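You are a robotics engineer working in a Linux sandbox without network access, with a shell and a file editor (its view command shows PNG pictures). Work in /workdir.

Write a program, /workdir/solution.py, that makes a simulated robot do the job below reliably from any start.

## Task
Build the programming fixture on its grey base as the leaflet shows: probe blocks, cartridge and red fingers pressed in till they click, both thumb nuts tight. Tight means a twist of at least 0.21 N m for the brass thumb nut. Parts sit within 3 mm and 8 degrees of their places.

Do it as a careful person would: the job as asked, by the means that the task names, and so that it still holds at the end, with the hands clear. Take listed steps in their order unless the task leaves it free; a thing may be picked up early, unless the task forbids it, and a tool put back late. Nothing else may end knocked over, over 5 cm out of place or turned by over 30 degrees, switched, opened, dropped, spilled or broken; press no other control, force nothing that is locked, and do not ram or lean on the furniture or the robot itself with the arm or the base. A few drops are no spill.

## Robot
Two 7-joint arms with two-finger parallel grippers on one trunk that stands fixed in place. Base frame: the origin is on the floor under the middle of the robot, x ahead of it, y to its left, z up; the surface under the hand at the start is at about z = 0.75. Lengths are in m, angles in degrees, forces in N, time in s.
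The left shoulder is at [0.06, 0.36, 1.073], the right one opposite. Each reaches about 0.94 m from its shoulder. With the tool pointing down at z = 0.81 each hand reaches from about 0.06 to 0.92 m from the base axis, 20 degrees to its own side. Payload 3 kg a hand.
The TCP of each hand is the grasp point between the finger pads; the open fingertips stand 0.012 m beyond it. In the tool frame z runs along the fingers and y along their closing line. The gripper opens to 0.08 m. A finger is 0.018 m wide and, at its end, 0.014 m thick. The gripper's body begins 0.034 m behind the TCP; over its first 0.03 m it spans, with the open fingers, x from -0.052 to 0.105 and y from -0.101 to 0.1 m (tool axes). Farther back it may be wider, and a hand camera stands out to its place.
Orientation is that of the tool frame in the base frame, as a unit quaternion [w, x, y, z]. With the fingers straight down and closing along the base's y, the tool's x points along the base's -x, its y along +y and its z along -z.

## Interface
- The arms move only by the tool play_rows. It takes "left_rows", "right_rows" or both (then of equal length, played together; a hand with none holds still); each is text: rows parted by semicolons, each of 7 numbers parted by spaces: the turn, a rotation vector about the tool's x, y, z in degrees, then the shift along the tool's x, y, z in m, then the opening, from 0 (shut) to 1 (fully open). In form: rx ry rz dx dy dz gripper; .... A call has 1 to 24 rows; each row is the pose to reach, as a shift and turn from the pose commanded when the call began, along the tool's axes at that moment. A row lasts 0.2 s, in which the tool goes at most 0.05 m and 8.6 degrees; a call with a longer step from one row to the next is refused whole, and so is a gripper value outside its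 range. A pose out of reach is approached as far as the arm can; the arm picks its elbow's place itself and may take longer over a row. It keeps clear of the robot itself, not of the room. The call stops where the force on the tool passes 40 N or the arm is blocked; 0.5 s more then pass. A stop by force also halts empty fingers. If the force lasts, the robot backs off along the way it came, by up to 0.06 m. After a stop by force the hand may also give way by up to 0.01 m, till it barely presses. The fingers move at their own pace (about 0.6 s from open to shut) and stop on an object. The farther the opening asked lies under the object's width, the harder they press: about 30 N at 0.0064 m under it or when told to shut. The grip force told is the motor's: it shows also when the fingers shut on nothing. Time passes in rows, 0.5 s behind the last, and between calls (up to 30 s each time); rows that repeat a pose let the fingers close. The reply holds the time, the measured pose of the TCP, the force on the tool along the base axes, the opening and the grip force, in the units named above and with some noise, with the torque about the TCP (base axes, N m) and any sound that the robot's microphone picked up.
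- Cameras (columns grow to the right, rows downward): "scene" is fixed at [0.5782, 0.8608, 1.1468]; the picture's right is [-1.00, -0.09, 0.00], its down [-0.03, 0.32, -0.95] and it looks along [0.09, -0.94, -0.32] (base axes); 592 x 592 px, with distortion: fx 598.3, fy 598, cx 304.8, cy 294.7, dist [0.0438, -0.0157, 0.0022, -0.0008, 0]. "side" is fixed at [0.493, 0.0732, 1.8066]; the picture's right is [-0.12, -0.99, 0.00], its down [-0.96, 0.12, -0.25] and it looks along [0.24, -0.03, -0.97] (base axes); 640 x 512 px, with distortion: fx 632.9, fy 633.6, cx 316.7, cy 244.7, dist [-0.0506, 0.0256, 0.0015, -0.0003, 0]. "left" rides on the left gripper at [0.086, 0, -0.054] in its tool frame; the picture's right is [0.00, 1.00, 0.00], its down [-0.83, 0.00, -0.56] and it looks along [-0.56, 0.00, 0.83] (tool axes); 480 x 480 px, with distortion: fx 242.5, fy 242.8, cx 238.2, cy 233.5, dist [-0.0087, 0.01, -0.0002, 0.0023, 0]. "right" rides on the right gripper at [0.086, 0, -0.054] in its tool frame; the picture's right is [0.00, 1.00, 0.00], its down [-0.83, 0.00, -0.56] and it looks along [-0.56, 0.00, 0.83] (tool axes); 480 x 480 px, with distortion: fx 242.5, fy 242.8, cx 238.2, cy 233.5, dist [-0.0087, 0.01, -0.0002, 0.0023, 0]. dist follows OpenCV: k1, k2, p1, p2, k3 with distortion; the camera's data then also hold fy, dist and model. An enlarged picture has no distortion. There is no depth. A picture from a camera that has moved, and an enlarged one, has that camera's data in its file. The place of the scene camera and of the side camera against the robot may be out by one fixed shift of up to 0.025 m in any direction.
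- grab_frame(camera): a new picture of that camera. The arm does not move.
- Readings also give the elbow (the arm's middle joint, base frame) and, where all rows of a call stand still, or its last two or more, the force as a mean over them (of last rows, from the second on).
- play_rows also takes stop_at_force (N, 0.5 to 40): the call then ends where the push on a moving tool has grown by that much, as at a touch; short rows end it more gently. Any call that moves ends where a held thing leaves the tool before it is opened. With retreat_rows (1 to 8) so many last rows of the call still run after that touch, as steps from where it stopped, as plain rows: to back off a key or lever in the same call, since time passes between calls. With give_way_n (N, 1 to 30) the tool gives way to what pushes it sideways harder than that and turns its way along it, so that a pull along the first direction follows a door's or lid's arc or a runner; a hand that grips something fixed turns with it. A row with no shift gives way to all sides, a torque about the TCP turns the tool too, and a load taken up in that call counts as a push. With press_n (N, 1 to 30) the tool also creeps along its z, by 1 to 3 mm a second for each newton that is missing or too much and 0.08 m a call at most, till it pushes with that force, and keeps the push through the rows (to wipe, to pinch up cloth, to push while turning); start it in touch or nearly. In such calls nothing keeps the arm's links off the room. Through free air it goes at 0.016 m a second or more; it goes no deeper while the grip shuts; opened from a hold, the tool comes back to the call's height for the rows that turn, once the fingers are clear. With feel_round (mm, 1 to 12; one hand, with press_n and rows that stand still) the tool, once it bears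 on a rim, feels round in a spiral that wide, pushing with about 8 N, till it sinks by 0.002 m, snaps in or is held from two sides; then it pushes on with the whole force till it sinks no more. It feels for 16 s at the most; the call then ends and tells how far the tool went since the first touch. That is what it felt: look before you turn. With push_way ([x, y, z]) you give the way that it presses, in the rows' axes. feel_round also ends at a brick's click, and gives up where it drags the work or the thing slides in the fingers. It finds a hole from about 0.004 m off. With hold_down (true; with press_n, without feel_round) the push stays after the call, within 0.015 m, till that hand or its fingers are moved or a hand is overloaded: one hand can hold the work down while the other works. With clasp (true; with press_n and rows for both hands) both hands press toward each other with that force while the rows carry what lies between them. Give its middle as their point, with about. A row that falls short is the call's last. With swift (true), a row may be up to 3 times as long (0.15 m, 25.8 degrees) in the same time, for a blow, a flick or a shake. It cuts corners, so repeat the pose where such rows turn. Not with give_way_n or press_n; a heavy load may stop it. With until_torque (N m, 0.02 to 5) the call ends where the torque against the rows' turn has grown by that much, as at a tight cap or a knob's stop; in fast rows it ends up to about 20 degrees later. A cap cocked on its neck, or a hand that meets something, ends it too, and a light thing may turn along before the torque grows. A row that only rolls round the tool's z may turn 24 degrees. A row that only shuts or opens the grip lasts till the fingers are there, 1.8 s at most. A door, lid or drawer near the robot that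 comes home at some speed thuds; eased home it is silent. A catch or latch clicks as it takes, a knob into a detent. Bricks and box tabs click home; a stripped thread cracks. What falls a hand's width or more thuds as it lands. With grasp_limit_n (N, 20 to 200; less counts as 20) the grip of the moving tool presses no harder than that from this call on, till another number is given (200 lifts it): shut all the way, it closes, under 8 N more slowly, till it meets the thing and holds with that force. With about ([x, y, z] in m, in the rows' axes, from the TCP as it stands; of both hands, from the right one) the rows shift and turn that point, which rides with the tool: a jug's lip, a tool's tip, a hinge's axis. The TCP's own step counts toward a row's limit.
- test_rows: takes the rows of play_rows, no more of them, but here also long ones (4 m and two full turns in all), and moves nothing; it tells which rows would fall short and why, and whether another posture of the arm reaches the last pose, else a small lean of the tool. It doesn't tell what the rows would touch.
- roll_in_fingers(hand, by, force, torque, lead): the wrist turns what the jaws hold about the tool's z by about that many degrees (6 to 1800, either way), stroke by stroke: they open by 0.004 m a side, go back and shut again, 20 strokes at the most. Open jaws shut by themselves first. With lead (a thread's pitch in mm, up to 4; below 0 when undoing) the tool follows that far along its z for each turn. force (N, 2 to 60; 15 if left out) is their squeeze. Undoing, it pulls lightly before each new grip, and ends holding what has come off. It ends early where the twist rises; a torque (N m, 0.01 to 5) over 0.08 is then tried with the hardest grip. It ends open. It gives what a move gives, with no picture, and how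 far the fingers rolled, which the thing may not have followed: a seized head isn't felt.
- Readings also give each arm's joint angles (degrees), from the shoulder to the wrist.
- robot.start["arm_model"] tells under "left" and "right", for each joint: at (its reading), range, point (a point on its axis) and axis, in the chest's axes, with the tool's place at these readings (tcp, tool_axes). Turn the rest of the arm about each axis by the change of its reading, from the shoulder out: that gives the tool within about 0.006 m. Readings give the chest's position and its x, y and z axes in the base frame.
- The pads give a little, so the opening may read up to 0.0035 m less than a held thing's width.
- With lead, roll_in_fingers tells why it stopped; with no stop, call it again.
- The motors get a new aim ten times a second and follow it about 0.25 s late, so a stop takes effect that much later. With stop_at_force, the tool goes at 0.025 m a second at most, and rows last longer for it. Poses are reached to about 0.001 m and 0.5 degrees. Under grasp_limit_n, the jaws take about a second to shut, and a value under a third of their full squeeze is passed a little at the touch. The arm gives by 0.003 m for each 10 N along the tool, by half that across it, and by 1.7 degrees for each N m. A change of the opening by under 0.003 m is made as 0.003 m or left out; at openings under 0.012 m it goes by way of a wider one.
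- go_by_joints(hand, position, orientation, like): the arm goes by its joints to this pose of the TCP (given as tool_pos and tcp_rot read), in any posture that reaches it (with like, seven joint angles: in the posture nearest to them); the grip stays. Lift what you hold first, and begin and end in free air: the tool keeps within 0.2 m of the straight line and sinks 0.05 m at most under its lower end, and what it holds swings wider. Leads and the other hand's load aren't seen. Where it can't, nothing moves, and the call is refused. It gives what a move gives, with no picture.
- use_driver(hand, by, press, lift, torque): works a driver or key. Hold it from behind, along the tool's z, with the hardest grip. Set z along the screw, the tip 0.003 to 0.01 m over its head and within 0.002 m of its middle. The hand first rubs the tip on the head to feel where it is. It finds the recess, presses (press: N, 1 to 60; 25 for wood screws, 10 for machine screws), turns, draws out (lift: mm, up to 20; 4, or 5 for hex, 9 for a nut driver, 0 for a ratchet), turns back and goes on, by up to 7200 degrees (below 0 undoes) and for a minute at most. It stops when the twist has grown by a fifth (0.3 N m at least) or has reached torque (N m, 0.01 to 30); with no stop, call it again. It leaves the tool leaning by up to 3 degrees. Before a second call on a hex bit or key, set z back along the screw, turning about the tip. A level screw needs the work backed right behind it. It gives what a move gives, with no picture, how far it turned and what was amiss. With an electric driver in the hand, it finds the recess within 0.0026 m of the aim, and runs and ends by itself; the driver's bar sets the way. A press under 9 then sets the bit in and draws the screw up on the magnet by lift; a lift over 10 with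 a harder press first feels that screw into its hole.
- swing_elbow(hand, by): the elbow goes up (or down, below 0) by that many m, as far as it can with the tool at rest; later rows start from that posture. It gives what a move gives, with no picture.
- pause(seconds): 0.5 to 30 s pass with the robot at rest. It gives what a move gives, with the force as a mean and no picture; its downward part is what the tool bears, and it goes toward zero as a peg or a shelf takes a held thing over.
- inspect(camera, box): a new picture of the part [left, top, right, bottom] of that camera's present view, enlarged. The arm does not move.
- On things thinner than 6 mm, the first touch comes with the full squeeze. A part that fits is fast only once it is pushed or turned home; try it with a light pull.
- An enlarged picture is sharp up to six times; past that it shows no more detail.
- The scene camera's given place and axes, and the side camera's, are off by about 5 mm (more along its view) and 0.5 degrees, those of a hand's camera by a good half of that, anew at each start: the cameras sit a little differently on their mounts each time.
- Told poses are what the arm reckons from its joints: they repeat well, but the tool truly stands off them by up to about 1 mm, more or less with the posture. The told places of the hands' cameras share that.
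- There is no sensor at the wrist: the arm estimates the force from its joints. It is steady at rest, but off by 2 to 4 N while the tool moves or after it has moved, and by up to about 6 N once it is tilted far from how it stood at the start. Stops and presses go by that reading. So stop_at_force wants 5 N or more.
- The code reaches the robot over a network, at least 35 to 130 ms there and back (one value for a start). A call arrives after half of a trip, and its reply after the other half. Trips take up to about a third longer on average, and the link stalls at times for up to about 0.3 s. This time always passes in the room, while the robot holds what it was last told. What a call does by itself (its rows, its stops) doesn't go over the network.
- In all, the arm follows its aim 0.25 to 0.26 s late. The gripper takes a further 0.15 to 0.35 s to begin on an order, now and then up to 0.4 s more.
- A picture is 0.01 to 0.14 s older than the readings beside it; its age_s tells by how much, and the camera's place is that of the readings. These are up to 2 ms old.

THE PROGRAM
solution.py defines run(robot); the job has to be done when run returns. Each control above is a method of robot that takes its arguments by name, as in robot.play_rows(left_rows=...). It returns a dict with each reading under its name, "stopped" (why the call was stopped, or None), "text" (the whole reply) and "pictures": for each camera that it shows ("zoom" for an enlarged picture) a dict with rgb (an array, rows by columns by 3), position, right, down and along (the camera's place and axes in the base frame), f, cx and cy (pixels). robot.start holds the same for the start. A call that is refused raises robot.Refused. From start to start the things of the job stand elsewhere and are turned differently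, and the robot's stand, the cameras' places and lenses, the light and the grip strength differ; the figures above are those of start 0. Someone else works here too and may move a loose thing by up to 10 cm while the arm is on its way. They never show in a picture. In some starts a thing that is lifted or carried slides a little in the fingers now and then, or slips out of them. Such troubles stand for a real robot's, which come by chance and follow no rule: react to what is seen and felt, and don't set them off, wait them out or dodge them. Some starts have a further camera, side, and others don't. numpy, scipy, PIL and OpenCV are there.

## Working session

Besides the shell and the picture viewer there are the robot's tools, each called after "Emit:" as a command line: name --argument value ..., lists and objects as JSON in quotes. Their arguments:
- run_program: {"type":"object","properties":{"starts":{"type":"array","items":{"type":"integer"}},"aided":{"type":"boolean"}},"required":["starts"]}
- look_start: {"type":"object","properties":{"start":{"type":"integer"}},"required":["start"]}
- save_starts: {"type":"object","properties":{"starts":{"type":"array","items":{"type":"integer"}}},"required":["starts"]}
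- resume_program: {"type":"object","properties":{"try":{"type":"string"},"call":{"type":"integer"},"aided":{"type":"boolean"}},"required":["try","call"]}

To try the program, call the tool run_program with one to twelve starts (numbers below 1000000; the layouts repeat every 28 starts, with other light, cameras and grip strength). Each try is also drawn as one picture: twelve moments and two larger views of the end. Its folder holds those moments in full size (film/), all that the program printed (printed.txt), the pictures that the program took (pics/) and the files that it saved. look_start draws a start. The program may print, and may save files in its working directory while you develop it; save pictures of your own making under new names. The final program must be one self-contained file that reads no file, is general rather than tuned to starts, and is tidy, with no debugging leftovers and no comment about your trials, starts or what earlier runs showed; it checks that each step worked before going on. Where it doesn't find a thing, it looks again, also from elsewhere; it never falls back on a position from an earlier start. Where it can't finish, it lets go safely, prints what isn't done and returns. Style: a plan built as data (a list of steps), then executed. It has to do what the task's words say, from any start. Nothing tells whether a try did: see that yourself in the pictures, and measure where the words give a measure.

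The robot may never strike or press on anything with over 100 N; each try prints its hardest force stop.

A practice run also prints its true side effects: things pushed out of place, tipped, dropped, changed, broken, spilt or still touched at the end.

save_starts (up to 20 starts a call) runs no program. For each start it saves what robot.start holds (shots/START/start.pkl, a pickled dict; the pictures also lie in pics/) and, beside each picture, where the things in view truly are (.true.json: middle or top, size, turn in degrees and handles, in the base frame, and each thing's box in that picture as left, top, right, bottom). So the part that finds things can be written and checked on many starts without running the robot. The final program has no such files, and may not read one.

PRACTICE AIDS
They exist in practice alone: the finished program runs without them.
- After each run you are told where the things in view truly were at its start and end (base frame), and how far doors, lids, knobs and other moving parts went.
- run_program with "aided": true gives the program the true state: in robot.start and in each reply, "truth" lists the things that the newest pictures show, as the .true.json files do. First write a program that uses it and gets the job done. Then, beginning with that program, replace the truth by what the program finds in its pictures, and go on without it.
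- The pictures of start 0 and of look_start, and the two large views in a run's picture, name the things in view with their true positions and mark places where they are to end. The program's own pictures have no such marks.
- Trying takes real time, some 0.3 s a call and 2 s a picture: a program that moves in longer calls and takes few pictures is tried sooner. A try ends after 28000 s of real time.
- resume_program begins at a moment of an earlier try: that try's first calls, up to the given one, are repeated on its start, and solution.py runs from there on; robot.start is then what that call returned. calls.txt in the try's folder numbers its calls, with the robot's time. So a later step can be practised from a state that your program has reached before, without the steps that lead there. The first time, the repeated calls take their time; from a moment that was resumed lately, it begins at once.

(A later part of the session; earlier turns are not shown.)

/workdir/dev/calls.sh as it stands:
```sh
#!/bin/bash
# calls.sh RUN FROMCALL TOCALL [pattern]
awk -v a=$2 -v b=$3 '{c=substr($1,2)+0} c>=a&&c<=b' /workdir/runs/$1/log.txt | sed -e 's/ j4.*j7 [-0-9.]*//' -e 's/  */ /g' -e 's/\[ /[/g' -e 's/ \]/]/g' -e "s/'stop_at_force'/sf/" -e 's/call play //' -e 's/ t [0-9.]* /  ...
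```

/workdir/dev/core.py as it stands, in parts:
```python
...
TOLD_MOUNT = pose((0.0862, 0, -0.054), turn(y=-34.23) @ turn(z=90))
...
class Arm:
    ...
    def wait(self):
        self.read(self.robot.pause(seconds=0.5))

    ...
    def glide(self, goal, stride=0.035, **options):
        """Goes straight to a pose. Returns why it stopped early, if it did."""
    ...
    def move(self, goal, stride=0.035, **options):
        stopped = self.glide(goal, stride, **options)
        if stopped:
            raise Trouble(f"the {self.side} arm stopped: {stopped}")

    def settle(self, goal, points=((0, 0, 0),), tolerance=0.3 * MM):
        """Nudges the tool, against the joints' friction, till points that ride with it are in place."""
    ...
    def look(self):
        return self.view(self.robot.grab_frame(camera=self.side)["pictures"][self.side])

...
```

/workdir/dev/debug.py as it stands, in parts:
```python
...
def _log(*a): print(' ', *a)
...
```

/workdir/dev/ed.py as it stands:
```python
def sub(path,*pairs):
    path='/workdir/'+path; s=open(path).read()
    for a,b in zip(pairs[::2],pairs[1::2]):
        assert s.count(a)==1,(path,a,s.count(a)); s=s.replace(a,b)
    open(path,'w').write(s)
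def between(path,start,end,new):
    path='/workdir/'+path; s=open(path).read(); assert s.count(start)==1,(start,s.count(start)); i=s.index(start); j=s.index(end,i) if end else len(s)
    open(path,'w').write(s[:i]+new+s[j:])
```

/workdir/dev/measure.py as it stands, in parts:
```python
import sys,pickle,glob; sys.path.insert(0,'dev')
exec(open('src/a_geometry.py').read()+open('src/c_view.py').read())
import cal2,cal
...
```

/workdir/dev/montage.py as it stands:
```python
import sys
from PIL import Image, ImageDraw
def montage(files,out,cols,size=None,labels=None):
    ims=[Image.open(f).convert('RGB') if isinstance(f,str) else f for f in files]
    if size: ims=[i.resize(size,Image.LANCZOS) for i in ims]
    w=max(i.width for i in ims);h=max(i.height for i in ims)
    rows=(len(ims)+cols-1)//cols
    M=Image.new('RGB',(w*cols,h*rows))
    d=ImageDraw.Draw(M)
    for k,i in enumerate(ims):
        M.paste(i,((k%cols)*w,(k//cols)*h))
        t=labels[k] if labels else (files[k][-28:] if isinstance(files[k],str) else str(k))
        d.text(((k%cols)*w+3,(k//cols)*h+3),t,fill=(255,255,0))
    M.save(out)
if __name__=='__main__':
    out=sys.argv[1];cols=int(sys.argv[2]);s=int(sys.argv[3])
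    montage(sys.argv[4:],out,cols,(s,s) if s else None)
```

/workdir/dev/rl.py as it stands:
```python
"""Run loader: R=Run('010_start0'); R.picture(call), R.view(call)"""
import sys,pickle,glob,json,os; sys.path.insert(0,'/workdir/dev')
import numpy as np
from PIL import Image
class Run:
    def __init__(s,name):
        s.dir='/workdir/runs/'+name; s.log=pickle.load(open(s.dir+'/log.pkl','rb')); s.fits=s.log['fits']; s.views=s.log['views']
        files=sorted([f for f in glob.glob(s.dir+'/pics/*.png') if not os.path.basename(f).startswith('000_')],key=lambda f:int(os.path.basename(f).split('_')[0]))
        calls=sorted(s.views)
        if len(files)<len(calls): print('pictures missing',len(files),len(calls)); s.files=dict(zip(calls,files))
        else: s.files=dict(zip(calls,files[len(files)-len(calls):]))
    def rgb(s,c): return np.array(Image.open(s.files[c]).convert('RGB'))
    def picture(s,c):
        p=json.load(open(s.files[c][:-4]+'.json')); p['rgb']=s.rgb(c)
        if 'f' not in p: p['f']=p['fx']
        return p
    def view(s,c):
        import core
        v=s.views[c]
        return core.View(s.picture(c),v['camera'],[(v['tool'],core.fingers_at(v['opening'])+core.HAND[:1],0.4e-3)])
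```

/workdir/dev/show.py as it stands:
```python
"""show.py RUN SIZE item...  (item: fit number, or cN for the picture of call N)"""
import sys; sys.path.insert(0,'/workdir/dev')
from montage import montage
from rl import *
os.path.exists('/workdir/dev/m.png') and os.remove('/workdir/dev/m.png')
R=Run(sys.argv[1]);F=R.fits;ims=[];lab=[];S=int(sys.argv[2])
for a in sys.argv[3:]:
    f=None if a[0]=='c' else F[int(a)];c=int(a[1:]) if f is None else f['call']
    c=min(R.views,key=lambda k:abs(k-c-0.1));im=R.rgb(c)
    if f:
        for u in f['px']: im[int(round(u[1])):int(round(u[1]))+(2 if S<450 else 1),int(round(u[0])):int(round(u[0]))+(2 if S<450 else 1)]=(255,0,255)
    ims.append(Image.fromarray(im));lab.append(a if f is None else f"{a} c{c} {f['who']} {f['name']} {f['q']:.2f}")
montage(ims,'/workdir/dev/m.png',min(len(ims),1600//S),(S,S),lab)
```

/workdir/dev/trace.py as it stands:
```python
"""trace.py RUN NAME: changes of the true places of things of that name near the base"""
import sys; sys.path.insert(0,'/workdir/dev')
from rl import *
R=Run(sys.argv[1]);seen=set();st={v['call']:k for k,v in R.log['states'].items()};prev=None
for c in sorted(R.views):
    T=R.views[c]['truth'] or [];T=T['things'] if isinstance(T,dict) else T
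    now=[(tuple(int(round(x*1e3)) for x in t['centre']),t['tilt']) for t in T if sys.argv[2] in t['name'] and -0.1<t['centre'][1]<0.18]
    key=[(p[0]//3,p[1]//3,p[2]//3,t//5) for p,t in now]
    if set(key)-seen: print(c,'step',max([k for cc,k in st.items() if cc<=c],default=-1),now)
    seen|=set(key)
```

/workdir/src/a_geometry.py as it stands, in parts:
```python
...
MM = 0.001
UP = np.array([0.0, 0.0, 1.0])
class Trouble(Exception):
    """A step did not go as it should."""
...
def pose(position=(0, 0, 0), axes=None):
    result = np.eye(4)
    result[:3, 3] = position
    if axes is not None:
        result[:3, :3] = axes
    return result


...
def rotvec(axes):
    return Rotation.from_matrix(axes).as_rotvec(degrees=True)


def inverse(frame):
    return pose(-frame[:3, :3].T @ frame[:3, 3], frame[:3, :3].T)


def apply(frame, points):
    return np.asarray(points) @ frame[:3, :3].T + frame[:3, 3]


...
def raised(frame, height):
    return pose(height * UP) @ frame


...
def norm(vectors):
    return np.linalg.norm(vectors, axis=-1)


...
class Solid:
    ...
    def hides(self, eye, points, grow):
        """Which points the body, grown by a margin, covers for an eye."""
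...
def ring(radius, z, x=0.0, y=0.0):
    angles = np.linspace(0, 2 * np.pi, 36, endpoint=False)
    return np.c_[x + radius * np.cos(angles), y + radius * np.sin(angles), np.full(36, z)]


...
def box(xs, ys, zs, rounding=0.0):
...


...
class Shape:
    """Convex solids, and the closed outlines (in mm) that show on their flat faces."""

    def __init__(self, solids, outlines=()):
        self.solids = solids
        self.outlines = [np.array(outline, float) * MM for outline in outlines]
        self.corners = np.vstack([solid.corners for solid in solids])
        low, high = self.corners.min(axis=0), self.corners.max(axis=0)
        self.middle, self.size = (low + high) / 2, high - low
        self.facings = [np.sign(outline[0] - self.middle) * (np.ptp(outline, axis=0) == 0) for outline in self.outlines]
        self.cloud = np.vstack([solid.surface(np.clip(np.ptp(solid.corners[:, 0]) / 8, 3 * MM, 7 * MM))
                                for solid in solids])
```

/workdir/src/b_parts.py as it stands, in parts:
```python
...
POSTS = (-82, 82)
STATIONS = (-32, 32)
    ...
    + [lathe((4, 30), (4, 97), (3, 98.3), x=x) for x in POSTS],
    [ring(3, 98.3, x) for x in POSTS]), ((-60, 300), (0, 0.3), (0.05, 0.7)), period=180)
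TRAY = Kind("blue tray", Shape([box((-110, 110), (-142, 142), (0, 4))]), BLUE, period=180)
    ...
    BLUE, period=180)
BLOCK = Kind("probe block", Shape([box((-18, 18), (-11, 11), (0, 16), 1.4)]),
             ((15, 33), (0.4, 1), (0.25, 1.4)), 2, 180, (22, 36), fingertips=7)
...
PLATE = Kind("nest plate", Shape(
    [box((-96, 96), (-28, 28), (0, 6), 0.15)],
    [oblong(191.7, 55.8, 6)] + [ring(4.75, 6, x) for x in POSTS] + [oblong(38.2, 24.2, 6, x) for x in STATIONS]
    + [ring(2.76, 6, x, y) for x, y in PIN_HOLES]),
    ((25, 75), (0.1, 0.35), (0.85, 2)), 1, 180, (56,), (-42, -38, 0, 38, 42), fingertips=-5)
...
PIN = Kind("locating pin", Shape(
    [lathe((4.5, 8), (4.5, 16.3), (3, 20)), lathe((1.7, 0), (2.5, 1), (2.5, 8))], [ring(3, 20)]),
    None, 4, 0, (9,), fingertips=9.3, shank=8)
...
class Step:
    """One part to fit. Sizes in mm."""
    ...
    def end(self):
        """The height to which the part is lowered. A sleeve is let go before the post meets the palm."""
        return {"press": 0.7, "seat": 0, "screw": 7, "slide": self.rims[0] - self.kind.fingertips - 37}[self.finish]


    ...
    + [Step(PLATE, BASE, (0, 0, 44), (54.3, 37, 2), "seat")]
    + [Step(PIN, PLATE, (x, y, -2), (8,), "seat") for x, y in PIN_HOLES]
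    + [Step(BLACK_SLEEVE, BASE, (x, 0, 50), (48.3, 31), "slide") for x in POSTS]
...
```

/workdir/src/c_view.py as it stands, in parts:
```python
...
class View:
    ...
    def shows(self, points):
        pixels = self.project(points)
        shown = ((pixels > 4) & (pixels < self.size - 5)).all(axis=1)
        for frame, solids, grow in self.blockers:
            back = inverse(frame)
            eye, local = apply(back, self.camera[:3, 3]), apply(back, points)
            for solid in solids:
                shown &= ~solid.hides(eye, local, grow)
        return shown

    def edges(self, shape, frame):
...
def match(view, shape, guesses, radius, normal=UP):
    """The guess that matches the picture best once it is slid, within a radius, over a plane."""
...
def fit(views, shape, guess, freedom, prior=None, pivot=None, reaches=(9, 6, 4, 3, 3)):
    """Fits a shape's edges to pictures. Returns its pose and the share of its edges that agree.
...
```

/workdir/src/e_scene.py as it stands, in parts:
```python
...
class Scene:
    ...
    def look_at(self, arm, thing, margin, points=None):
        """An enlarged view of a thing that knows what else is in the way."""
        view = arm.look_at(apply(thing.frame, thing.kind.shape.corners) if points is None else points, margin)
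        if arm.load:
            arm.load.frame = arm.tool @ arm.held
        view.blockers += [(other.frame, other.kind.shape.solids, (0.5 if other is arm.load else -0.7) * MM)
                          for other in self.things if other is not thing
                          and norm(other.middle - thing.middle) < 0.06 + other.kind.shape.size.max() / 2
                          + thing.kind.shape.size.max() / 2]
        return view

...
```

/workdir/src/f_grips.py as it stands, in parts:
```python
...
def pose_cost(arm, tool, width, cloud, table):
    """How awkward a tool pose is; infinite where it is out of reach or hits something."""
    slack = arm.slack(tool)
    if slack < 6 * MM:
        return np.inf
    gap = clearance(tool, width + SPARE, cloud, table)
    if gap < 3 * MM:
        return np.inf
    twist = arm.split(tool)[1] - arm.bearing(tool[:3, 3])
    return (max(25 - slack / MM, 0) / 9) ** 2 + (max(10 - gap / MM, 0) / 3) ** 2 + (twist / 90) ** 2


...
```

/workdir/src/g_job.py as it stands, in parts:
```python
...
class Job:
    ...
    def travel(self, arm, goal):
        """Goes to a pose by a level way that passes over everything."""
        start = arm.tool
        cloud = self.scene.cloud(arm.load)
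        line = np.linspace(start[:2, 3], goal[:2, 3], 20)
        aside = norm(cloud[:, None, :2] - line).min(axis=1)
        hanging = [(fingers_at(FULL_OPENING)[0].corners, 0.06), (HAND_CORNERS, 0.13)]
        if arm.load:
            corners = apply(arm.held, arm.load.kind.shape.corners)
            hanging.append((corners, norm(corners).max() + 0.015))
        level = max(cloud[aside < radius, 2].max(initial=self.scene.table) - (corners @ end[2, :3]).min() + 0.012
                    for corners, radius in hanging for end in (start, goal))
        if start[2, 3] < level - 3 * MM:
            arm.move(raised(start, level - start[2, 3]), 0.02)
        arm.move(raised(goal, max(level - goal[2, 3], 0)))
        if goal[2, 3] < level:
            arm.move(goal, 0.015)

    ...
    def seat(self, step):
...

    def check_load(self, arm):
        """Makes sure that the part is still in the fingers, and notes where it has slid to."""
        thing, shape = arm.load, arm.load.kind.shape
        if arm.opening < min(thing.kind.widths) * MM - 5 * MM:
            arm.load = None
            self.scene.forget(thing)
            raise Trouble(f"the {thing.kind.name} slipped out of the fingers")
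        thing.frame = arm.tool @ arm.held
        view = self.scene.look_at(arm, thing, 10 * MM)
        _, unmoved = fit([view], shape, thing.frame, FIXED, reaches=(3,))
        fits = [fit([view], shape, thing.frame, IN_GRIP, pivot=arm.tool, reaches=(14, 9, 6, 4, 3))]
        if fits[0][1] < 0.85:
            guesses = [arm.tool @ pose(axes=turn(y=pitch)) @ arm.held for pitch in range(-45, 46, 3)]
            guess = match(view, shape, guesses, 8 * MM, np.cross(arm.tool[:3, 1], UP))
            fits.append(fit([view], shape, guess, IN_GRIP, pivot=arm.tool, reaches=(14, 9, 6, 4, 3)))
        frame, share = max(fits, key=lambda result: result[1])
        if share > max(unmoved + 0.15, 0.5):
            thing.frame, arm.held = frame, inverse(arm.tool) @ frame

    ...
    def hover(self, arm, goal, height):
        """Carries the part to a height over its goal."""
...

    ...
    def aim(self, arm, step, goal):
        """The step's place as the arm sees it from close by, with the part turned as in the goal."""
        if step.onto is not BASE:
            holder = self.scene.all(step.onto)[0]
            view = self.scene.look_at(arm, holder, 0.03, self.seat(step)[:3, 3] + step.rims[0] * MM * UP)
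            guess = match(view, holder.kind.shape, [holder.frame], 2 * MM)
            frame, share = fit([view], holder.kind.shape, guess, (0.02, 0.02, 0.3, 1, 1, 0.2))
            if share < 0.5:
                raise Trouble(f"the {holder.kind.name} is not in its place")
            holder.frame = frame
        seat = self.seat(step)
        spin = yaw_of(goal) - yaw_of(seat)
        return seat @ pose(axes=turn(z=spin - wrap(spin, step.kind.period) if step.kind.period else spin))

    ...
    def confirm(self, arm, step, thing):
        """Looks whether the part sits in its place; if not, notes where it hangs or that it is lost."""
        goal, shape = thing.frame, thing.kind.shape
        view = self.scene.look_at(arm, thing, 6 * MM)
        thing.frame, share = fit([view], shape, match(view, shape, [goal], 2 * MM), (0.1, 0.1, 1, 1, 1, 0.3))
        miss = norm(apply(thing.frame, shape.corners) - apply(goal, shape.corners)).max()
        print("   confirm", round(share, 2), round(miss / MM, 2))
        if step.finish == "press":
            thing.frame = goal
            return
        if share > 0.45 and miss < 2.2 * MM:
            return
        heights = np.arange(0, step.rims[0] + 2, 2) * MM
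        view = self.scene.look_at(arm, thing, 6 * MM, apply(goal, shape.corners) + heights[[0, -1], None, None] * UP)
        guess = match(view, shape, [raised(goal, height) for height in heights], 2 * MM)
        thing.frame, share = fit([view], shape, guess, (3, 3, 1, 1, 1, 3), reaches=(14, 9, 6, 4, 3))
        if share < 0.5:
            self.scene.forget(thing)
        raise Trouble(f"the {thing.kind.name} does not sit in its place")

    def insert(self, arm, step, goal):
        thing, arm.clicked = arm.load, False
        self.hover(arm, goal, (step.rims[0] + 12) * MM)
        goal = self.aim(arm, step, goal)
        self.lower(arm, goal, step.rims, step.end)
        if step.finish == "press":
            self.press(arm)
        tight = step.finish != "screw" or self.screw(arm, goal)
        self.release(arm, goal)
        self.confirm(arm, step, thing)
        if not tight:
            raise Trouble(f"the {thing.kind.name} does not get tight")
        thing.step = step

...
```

View /workdir/dev/m.png

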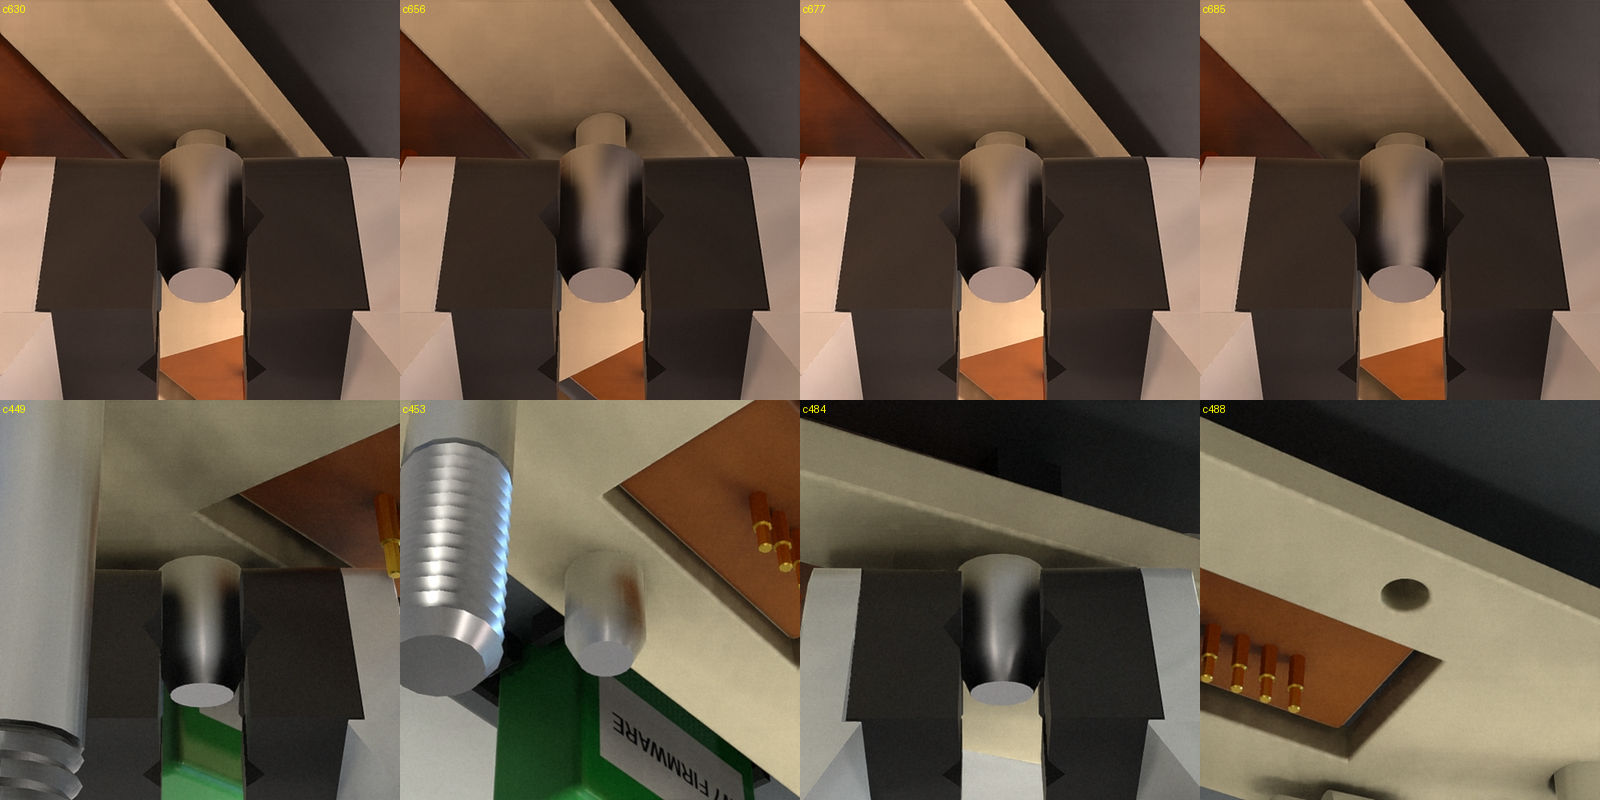

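```bash
cd /workdir; dev/calls.sh 017_start5 515 564 'route|fit#|height' | cut -c1-175;  dev/calls.sh 017_start9 170 200 'route|fit#|height|turned'| cut -c1-175 | head -14
```

```text
[516] fit#156 confirm locating pin 1 q=0.90 [787.89 62.43 803.47] tilt 0.0 d [-0.05 -0. -0.18] [-0. 0. -0.02] true-err [-1.11 -0.57 1.47] tilt 0
[516] route [856.41 -262.95 782.76] right cost 0.5 width 0.009000000000000001 lean 8 -> 40 slack 22 at [0.17 -0.96 22.3]
[521] fit#157 measure locating pin 1 q=0.92 [856.25 -262.68 782.76] tilt 0.0 d [-0.1 -0.08 -0.] [-0. -0. -1.53] true-err [0.25 0.32 0.76] tilt 0
[524] fit#158 measure locating pin 1 q=0.94 [856.07 -262.69 782.76] tilt 0.0 d [0.07 0.02 -0.] [-0. -0. -1.13] true-err [0.07 0.31 0.76] tilt 0
[524] fit#159 measure locating pin 2 q=0.93 [856.6 -262.61 782.41] tilt 0.0 d [0.03 0.01 0.01] [-0. -0. 0.38] true-err [0.6 0.39 0.41] tilt 0
[527] fit#160 measure locating pin 1 q=0.94 [857.02 -262.45 782.41] tilt 0.0 d [-0.12 -0.05 0.] [0. -0. 0.6] true-err [1.02 0.55 0.41] tilt 0
[527] fit#161 measure locating pin 3 q=0.94 [856.19 -262.63 782.8] tilt 0.0 d [0.36 0.04 -0.23] [-0. -0. 0.28] true-err [0.19 0.37 0.8] tilt 0
[530] fit#162 measure locating pin 1 q=0.98 [856.29 -263.05 782.8] tilt 0.0 d [0.04 -0.03 -0.] [0. -0. 0.22] true-err [0.29 -0.05 0.8] tilt 0
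[532] fit#163 check_load locating pin 1 q=0.99 [856.65 -262.55 798.1] tilt 0.1 d [-0. -0. -0.] [0. -0. -0.] true-err [-0.35 0.45 0.1] tilt 0
[532] fit#164 check_load locating pin 1 q=0.98 [856.65 -262.58 798.11] tilt 0.2 d [0.01 -0.03 -0.01] [0.08 -0.22 -0.01] true-err [-0.35 0.42 0.11] tilt 0
[537] fit#165 check_load locating pin 1 q=0.99 [787.86 -1.26 824.07] tilt 0.4 d [-0. -0. -0.01] [0. -0. -0.] true-err [-0.14 -0.26 1.07] tilt 0
[537] fit#166 check_load locating pin 1 q=0.99 [787.87 -1.28 824.07] tilt 0.3 d [0.01 -0.02 0.] [0.02 -0.18 -0.] true-err [-0.13 -0.28 1.07] tilt 0
[538] fit#167 aim nest plate 1 q=0.75 [768.29 38.72 798.56] tilt 0.0 d [0.12 0.44 -0.09] [-0. 0. 0.] true-err [-0.71 -1.28 1.56] tilt 0
[545] fit#168 check_load locating pin 1 q=0.95 [788.53 -2.55 808.76] tilt 0.2 d [-0. -0. -0.] [0. -0. 0.] true-err [0.53 -0.55 0.76] tilt 0
[545] fit#169 check_load locating pin 1 q=0.95 [788.4 -2.68 808.84] tilt 0.2 d [0.18 -0.01 -0.1] [0.01 -0.03 -0.] true-err [0.4 -0.68 0.84] tilt 0
[545] height 5.2 of -0.5 nudge [0. 0. 0.] off [0.3 -0.26]
[558] fit#170 check_load locating pin 1 q=0.95 [788.24 -1.34 808.96] tilt 0.2 d [-0. -0. -0.] [0. -0. 0.] true-err [0.24 0.66 0.96] tilt 0
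[558] fit#171 check_load locating pin 1 q=0.95 [788.09 -1.47 809.05] tilt 0.2 d [0.19 -0. -0.11] [-0.04 -0.03 0.01] true-err [0.09 0.53 1.05] tilt 0
[558] height 5.4 of -0.5 nudge [-0.32 0.29 0.] off [0.01 0.94]
[563] fit#172 check_load locating pin 1 q=0.86 [789.48 -2.22 804.08] tilt 0.2 d [0. 0. 0.01] [-0. 0. -0.] true-err [-0.52 -0.22 0.08] tilt 2
[563] fit#173 check_load locating pin 1 q=0.95 [789.56 -2.16 804.15] tilt 2.4 d [-0.12 -0.01 -0.07] [0.08 -2.28 -0.01] true-err [-0.44 -0.16 0.15] tilt 2
[563] height 0.5 of -0.5 nudge [0.04 -0.51 0.] off [1.27 0.08]
[177] fit#40 check_load probe block 1 q=0.66 [770.38 71.93 795.86] tilt 0.0 d [-0. -0. 0.] [-0. 0. 0.] true-err [0.38 5.93 4.86] tilt 7
[177] fit#41 check_load probe block 1 q=0.79 [770.25 71.58 795.77] tilt 0.6 d [-0.34 -0.14 0.12] [-0.04 -0.57 0.03] true-err [0.25 5.62 4.77] tilt 7
[177] fit#42 check_load probe block 1 q=0.76 [777.23 67.32 795.73] tilt 36.9 d [0.74 -0.03 -1.11] [0.19 2.11 -0.23] true-err [7.23 3.72 3.93] tilt 7
[177] height 7.6 of 0.2 nudge [0.36 0.47 0.] off [0.21 0.61]
[181] fit#43 check_load probe block 1 q=0.80 [769.49 71.53 795.96] tilt 0.1 d [-0. -0. 0.] [0. 0. 0.] true-err [0.48 5.53 4.96] tilt 7
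[181] fit#44 check_load probe block 1 q=0.82 [769.37 71.13 795.8] tilt 0.6 d [-0.38 -0.12 0.21] [0.12 -0.57 0.] true-err [0.38 5.17 4.8] tilt 7
[181] fit#45 check_load probe block 1 q=0.83 [769.38 71.18 795.84] tilt 0.6 d [-0.31 -0.12 0.38] [0.12 -0.56 0.01] true-err [0.38 5.22 4.84] tilt 7
[181] height 7.7 of 0.2 nudge [-0.66 -0.12 0.] off [-0.68 0.21]
[192] fit#46 check_load probe block 1 q=0.59 [770.96 71.63 795.66] tilt 0.2 d [-0. -0. 0.] [0. 0. 0.] true-err [0.98 6.63 4.66] tilt 7
[192] fit#47 check_load probe block 1 q=0.71 [771.02 73.04 796.83] tilt 0.3 d [1.25 0.06 -1.33] [-0.12 0.3 -0.04] true-err [1.02 8.01 5.83] tilt 7
[192] fit#48 check_load probe block 1 q=0.76 [776.46 64.69 794.1] tilt 46.9 d [-0.66 -0.12 -1.03] [-0.24 -1.95 0.33] true-err [6.47 2.61 1.83] tilt 7
[192] height 21.5 of 0.2 nudge [0.63 -0.4 0.] off [6.26 -12.48]
[193] the probe block has turned too far in the fingers
[195] fit#49 check_load probe block 1 q=0.27 [776.75 63.89 796.1] tilt 46.9 d [0. -0. 0.] [0. -0. -0.] true-err [6.76 1.81 1.84] tilt 7
```

```bash
cd /workdir; dev/calls.sh 017_start9 110 168 'route|fit#.*(meas|check)|height|turned|sf: 7' | cut -c1-175 | head -34; dev/calls.sh 017_start5 440 516 'nest plate' | cut -c1-175
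```

```text
[120] route [646.01 -113.89 758.27] left cost 0.6 width 0.022 lean 0 -> -90 slack 38 at [-0. 0. 19.]
[124] fit#21 measure probe block 1 q=0.90 [646.13 -113.65 758.27] tilt 0.0 d [0.1 -0.09 0.] [-0. -0. -0.19] true-err [0.13 -0.65 0.27] tilt 0
[127] fit#22 measure probe block 1 q=0.94 [646.07 -113.49 758.27] tilt 0.0 d [-0.07 -0.15 -0.] [0. 0. 0.21] true-err [0.07 -0.49 0.27] tilt 0
[127] fit#23 measure probe block 2 q=0.92 [646.17 -113.7 758.04] tilt 0.0 d [-0.15 0.19 0.17] [-0.01 -0. -0.18] true-err [0.17 -0.7 0.04] tilt 0
[130] fit#24 measure probe block 1 q=0.98 [646.04 -113.77 758.04] tilt 0.0 d [0.02 0.03 0.] [-0. -0. 0.33] true-err [0.04 -0.77 0.04] tilt 0
[130] fit#25 measure probe block 3 q=0.90 [646.15 -113.71 758.04] tilt 0.0 d [-0.03 0.13 0.11] [-0.01 -0. -0.35] true-err [0.15 -0.7 0.04] tilt 0
[133] fit#26 measure probe block 1 q=0.97 [646.22 -113.77 758.05] tilt 0.0 d [0.07 -0.07 0.] [-0. -0. 0.37] true-err [0.22 -0.77 0.05] tilt 0
[135] fit#27 check_load probe block 1 q=0.95 [646.21 -113.47 766.85] tilt 0.0 d [-0. 0. -0.] [-0. -0. -0.] true-err [0.21 -0.46 -0.15] tilt 0
[135] fit#28 check_load probe block 1 q=0.95 [646.53 -113.78 766.49] tilt 1.0 d [-0.44 0.1 0.35] [-0.08 -0.97 0.07] true-err [0.49 -0.73 -0.51] tilt 0
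[140] fit#29 check_load probe block 1 q=0.67 [769.94 70.58 806.65] tilt 0.2 d [0. 0. 0.] [-0. -0. -0.] true-err [-0.07 -0.41 -0.35] tilt 0
[140] fit#30 check_load probe block 1 q=0.72 [770.31 73.11 808.75] tilt 2.3 d [2.53 0.38 -2.09] [-0.09 2.34 0.12] true-err [0.29 1.95 1.74] tilt 0
[140] fit#31 check_load probe block 1 q=0.56 [769.34 65.15 802.41] tilt 32.0 d [0.6 -0.22 0.2] [0.03 1.03 0.02] true-err [-0.68 -3.72 -5.2] tilt 0
[148] l 7 {sf: 7} [769.9 72. 800.1] F [0.5, 0.3, 1.1] o 0.0212 30.7
[149] fit#32 check_load probe block 1 q=0.47 [770.14 71.28 789.56] tilt 0.1 d [-0. 0. -0.] [-0. 0. 0.] true-err [0.13 -0.71 0.56] tilt 0
[149] fit#33 check_load probe block 1 q=0.86 [770.39 73.89 791.32] tilt 0.8 d [2.61 0.26 -1.76] [0.01 0.8 0.13] true-err [0.38 1.84 2.32] tilt 0
[149] height 3.3 of 0.2 nudge [0. 0. 0.] off [0.23 2.67]
[155] l 7 {sf: 7} [769.8 71.6 801.2] F [2.1, 2.8, -0.5] o 0.0212 31.1 STOP
[156] fit#34 check_load probe block 1 q=0.65 [770.27 73.39 792.39] tilt 0.1 d [-0. -0. 0.] [0. -0. 0.] true-err [0.27 1.38 1.39] tilt 1
[156] fit#35 check_load probe block 1 q=0.84 [770.41 74.48 793.3] tilt 2.3 d [1.08 0.15 -0.92] [0.11 2.19 0.01] true-err [0.42 2.32 2.29] tilt 1
[156] fit#36 check_load probe block 1 q=0.73 [776.41 67.36 791.56] tilt 37.6 d [0.38 -0.29 0.02] [-0.31 1.23 0.42] true-err [6.4 -2.2 -0.28] tilt 1
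[156] height 5.8 of 0.2 nudge [-0.32 0.29 0.] off [0.21 3.49]
[168] l 7 {sf: 7} [769.6 68.5 802.9] F [0.1, 1.3, 0.5] o 0.0212 31.1 STOP
```

```bash
cd /workdir; python3 dev/show.py 017_start9 530 27 29 30 32 33 35
```

```text
(no output)
```

View /workdir/dev/m.png

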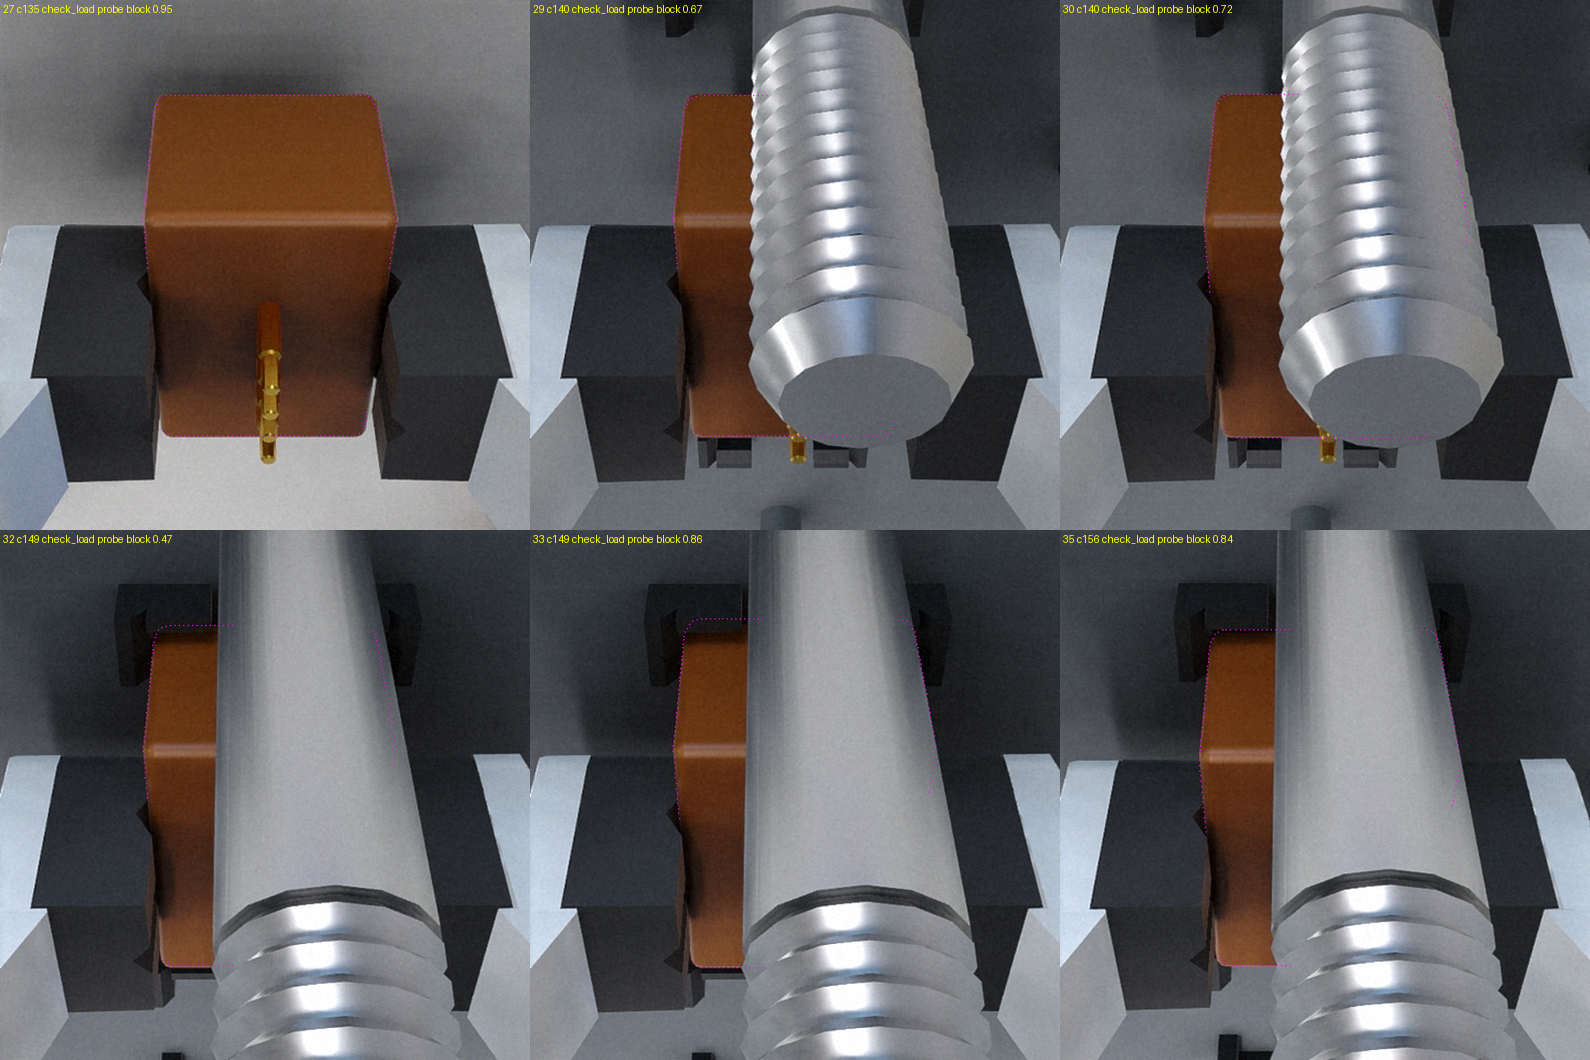

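```bash
cd /workdir; for s in 5 1 2; do dev/calls.sh 017_start$s 0 1300 '(aim|confirm) (nest|pressure)' | cut -c1-150; done; python3 dev/show.py 017_start5 530 $(dev/calls.sh 017_start5 0 560 '(aim|confirm) nest' | sed 's/.*fit#\([0-9]*\).*/\1/')
```

```text
[411] fit#126 confirm nest plate 1 q=0.98 [770.25 39.93 798.82] tilt 0.0 d [0.12 0.55 1.06] [-0.03 -0. 0.02] true-err [0.25 -0.07 1.82] tilt 0
[436] fit#137 aim nest plate 1 q=0.89 [767.38 39.26 798.66] tilt 0.0 d [0.03 0.27 -0.16] [0. 0. -0.06] true-err [-2.62 -0.74 1.66] tilt 0
[538] fit#167 aim nest plate 1 q=0.75 [768.29 38.72 798.56] tilt 0.0 d [0.12 0.44 -0.09] [-0. 0. 0.] true-err [-0.71 -1.28 1.56] tilt 0
[590] fit#185 aim nest plate 1 q=0.77 [768.41 39.69 798.22] tilt 0.0 d [0.12 0.98 -0.34] [-0. 0. -0.12] true-err [-1.59 -0.31 1.22] tilt 0
[625] fit#199 aim nest plate 1 q=0.80 [767.97 40.31 798.04] tilt 0.0 d [0.06 0.07 -0.18] [0. 0. 0.05] true-err [-1.03 0.31 1.04] tilt 0
[801] fit#242 aim nest plate 1 q=0.83 [768.99 39.43 797.91] tilt 0.0 d [-0.03 -0.35 -0.13] [0. 0. -0.25] true-err [-1.01 0.43 0.91] tilt 0
[930] fit#290 confirm pressure bar 1 q=0.98 [770.02 40.25 829.17] tilt 0.0 d [-0.12 -0.06 0.41] [0.02 0. 0.22] true-err [0.02 0.25 1.17] tilt 0
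[1165] fit#327 aim pressure bar 1 q=0.99 [769.36 40.06 828.89] tilt 0.0 d [0.27 -0.03 -0.28] [-0. 0. 0.08] true-err [-0.64 0.06 0.89] tilt 0
[1202] fit#341 aim pressure bar 1 q=1.00 [769.62 40.36 828.88] tilt 0.0 d [0.05 -0.06 -0.01] [0. -0. -0.01] true-err [-0.38 0.36 0.88] tilt 0
[429] fit#134 confirm nest plate 1 q=0.99 [770.07 40.35 797.65] tilt 0.0 d [-0.2 -0.73 -0.1] [0. -0. 0.19] true-err [0.07 0.35 0.65] tilt 0
[455] fit#145 aim nest plate 1 q=1.00 [769.91 39.96 797.93] tilt 0.0 d [-0.25 -0.16 0.28] [0. -0.01 0.06] true-err [-0.09 -0.04 0.93] tilt 0
[488] fit#159 aim nest plate 1 q=0.99 [769.92 39.87 797.9] tilt 0.0 d [0.01 -0.09 -0.03] [0. 0. 0.03] true-err [-0.08 -0.13 0.9] tilt 0
[526] fit#173 aim nest plate 1 q=0.69 [769.18 40.07 797.9] tilt 0.0 d [-0.25 0.19 0.] [-0. -0. -0.23] true-err [0.18 0.07 0.9] tilt 0
[557] fit#187 aim nest plate 1 q=0.70 [769.26 39.94 797.67] tilt 0.0 d [0.06 0.36 -0.22] [0. 0. -0.11] true-err [0.26 -0.06 0.67] tilt 0
[370] fit#115 confirm nest plate 1 q=0.98 [770.54 39.68 797.48] tilt 0.0 d [0.07 -0.81 -0.21] [-0. -0.01 0.05] true-err [0.54 -0.32 0.48] tilt 0
[393] fit#126 aim nest plate 1 q=1.00 [770.01 39.33 797.83] tilt 0.0 d [-0.53 -0.36 0.36] [0. -0.01 0.13] true-err [0.01 -0.67 0.83] tilt 0
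[431] fit#140 aim nest plate 1 q=0.98 [769.97 38.87 797.83] tilt 0.0 d [0.04 0.07 -0.] [0. 0. -0.12] true-err [-0.03 -1.13 0.83] tilt 0
[462] fit#154 aim nest plate 1 q=0.71 [769.26 39.97 797.87] tilt 0.0 d [-0.18 0.24 0.04] [-0. -0. 0.03] true-err [-0.74 -1.03 0.87] tilt 0
[492] fit#168 aim nest plate 1 q=0.68 [769.57 39.33 797.56] tilt 0.0 d [0.02 0.41 -0.31] [0. 0. -0.02] true-err [0.57 -0.67 0.56] tilt 0
[634] fit#218 confirm pressure bar 1 q=0.99 [770.12 39.77 828.33] tilt 0.0 d [-0.36 -0.75 -0.36] [0.03 -0. -0.21] true-err [0.12 -0.23 0.33] tilt 0
[872] fit#255 aim pressure bar 1 q=0.99 [769.96 39.67 828.52] tilt 0.0 d [-0.07 0.54 0.19] [0. -0. -0.05] true-err [-0.04 -0.33 0.52] tilt 0
[908] fit#269 aim pressure bar 1 q=1.00 [769.91 39.44 828.71] tilt 0.0 d [-0.13 -0. 0.19] [-0. -0. 0.02] true-err [-0.09 -0.56 0.71] tilt 0
```

View /workdir/dev/m.png

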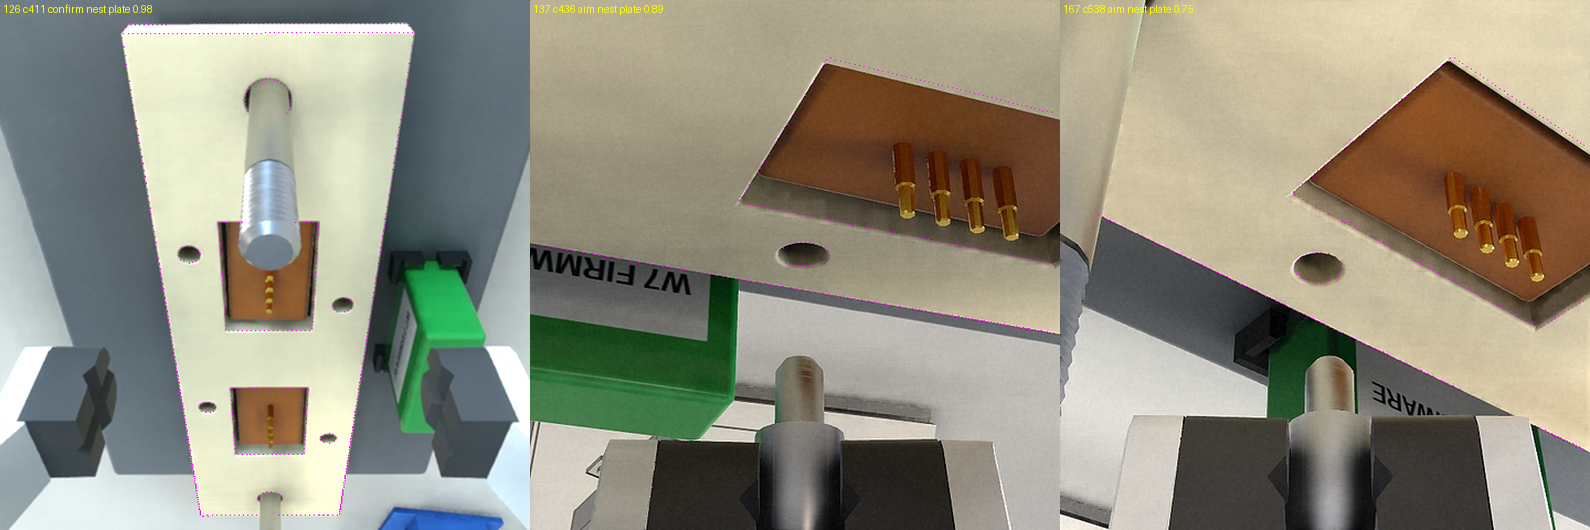

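```bash
cd /workdir; cat > /tmp/e.py <<'E'
import sys; sys.path.insert(0,'/workdir/dev')
from ed import *
sub('src/a_geometry.py','''    """Convex solids, and the closed outlines (in mm) that show on their flat faces."""

    def __init__(self, solids, outlines=()):
        self.solids = solids
''','''    """Convex solids, the outlines (in mm) on their flat faces, and trimmings that are only in the way."""

    def __init__(self, solids, outlines=(), trimmings=()):
        self.solids, self.bulk = solids, [*solids, *trimmings]
''','''                                for solid in solids])
''','''                                for solid in self.bulk])
''')
sub('src/b_parts.py','''    [ring(3, 98.3, x) for x in POSTS]), ((-60, 300)''','''    [ring(3, 98.3, x) for x in POSTS],
    [box((x - 22, x + 22), (-15, 15), (30, 35)) for x in STATIONS] + [box((-26, 26), (36, 60), (30, 35))]),
    ((-60, 300)''',
'Shape([box((-18, 18), (-11, 11), (0, 16), 1.4)]),','Shape([box((-18, 18), (-11, 11), (0, 16), 1.4)], [], [box((-6, 6), (-1, 1), (16, 24))]),',
'Step(PIN, PLATE, (x, y, -2), (8,), "seat")','Step(PIN, PLATE, (x, y, -2), (8,), "drop")','"seat": 0,','"seat": 0, "drop": 3,')
sub('src/c_view.py','''        for frame, solids, grow in self.blockers:
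            back = inverse(frame)
            eye, local = apply(back, self.camera[:3, 3]), apply(back, points)
            for solid in solids:
                shown &= ~solid.hides(eye, local, grow)
''','''        for frame, solids, grow in self.blockers:
            back = inverse(frame)
            eye, local = apply(back, self.camera[:3, 3]), apply(back, points)
            nearer = local + (eye - local) * (5 * MM / norm(eye - local))[:, None]
            for solid in solids:
                shown &= ~solid.hides(eye, local, grow) & ~solid.hides(eye, nearer, 0.8 * MM)
''')
sub('src/e_scene.py','(other.frame, other.kind.shape.solids,','(other.frame, other.kind.shape.bulk,')
sub('src/f_grips.py','''    return (max(25 - slack / MM, 0) / 9) ** 2 + (max(10 - gap / MM, 0) / 3) ** 2 + (twist / 90) ** 2
''','''    sight = apply(tool, np.linspace(TOLD_MOUNT[:3, 3], (0.03, 0, -0.01), 12))
    blocked = norm(cloud[cloud[:, 2] > sight[-1, 2] - 0.012, None] - sight).min(initial=1) < 0.012
    return (max(25 - slack / MM, 0) / 9) ** 2 + (max(10 - gap / MM, 0) / 3) ** 2 + (twist / 90) ** 2 + 2 * blocked
''')
between('src/g_job.py','''            view = self.scene.look_at(arm, holder, 0.03''','''        seat = self.seat(step)
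        spin''','''            shape, views = holder.kind.shape, []
            for height, margin in ((60, 0.06), (12, 0.03)):
                self.travel(arm, raised(goal, (step.rims[0] + height) * MM) @ inverse(arm.held))
                arm.wait()
                views.append(self.scene.look_at(arm, holder, margin, goal[:3, 3] + step.rims[0] * MM * UP))
                guess = match(views[0], shape, [holder.frame], 2 * MM)
                frame, share = fit(views, shape, guess, (0.003, 0.003, 1, 1, 1, 0.003), reaches=(14, 9, 6, 4, 3))
                if share < 0.5:
                    raise Trouble(f"the {holder.kind.name} is not in its place")
                holder.frame = frame
''')
sub('src/g_job.py','''        self.hover(arm, goal, (step.rims[0] + 12) * MM)
        goal = self.aim(arm, step, goal)
''','''        goal = self.aim(arm, step, goal)
        self.hover(arm, goal, (step.rims[0] + 12) * MM)
''','''        if share > 0.45 and miss < 2.2 * MM:
            return
''','''        if share > 0.45 and miss < 2.2 * MM:
            thing.frame = goal
            return
''','''        if share > max(unmoved + 0.15, 0.5):''','''        if share > max(unmoved + 0.15, 0.5) or not thing.kind.period and share > max(unmoved - 0.02, 0.9):''',
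'''        start = arm.tool
        cloud =''','''        start = arm.tool
        if norm((goal - start)[:2, 3]) < 4 * MM and norm(rotvec(goal[:3, :3].T @ start[:3, :3])) < 4:
            return arm.move(goal, 0.015)
        cloud =''')
E
python3 /tmp/e.py; cat > dev/x_pin.py <<'E'

def _pins(arm):
    arm.look(); t = _S['truth']; t = t['things'] if isinstance(t, dict) else t
    return [(round(x['centre'][2] * 1e3) - 802, x['tilt']) for x in t if 'pin' in x['name']]
def _insert(self, arm, step, goal):
    goal = self.aim(arm, step, goal); self.hover(arm, goal, 0.02)
    for k, (dx, dy) in enumerate([(0, 0), (0, 0), (.5, 0), (-.5, 0), (0, .5), (0, -.5), (0,0), (.9, 0), (-.9, 0), (0, .9), (0, -.9), (1.6, 0), (-1.6, 0), (0, 1.6), (0, -1.6)]):
        goal = self.aim(arm, step, goal)
        a = pose((dx * MM, dy * MM, 10.5 * MM)) @ goal @ inverse(arm.held)
        arm.settle(a, arm.held[None, :3, 3], 0.2 * MM); out = []
        for d in (4.5, 3):
            arm.glide(raised(arm.tool, -d * MM), 1.2 * MM, stop_at_force=7); p = _pins(arm)
            out.append(f"{((arm.tool @ arm.held) - goal)[:3, 3] / MM} {p}")
        arm.move(raised(arm.tool, 9 * MM), 1.2 * MM)
        _log('X', dx, dy, *out, _pins(arm)); self.check_load(arm)
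    raise SystemError
Job.insert = _insert
E
python3 dev/build.py dev/x_pin.py 017_start8 9 9
```

```text
resume at call 599
```

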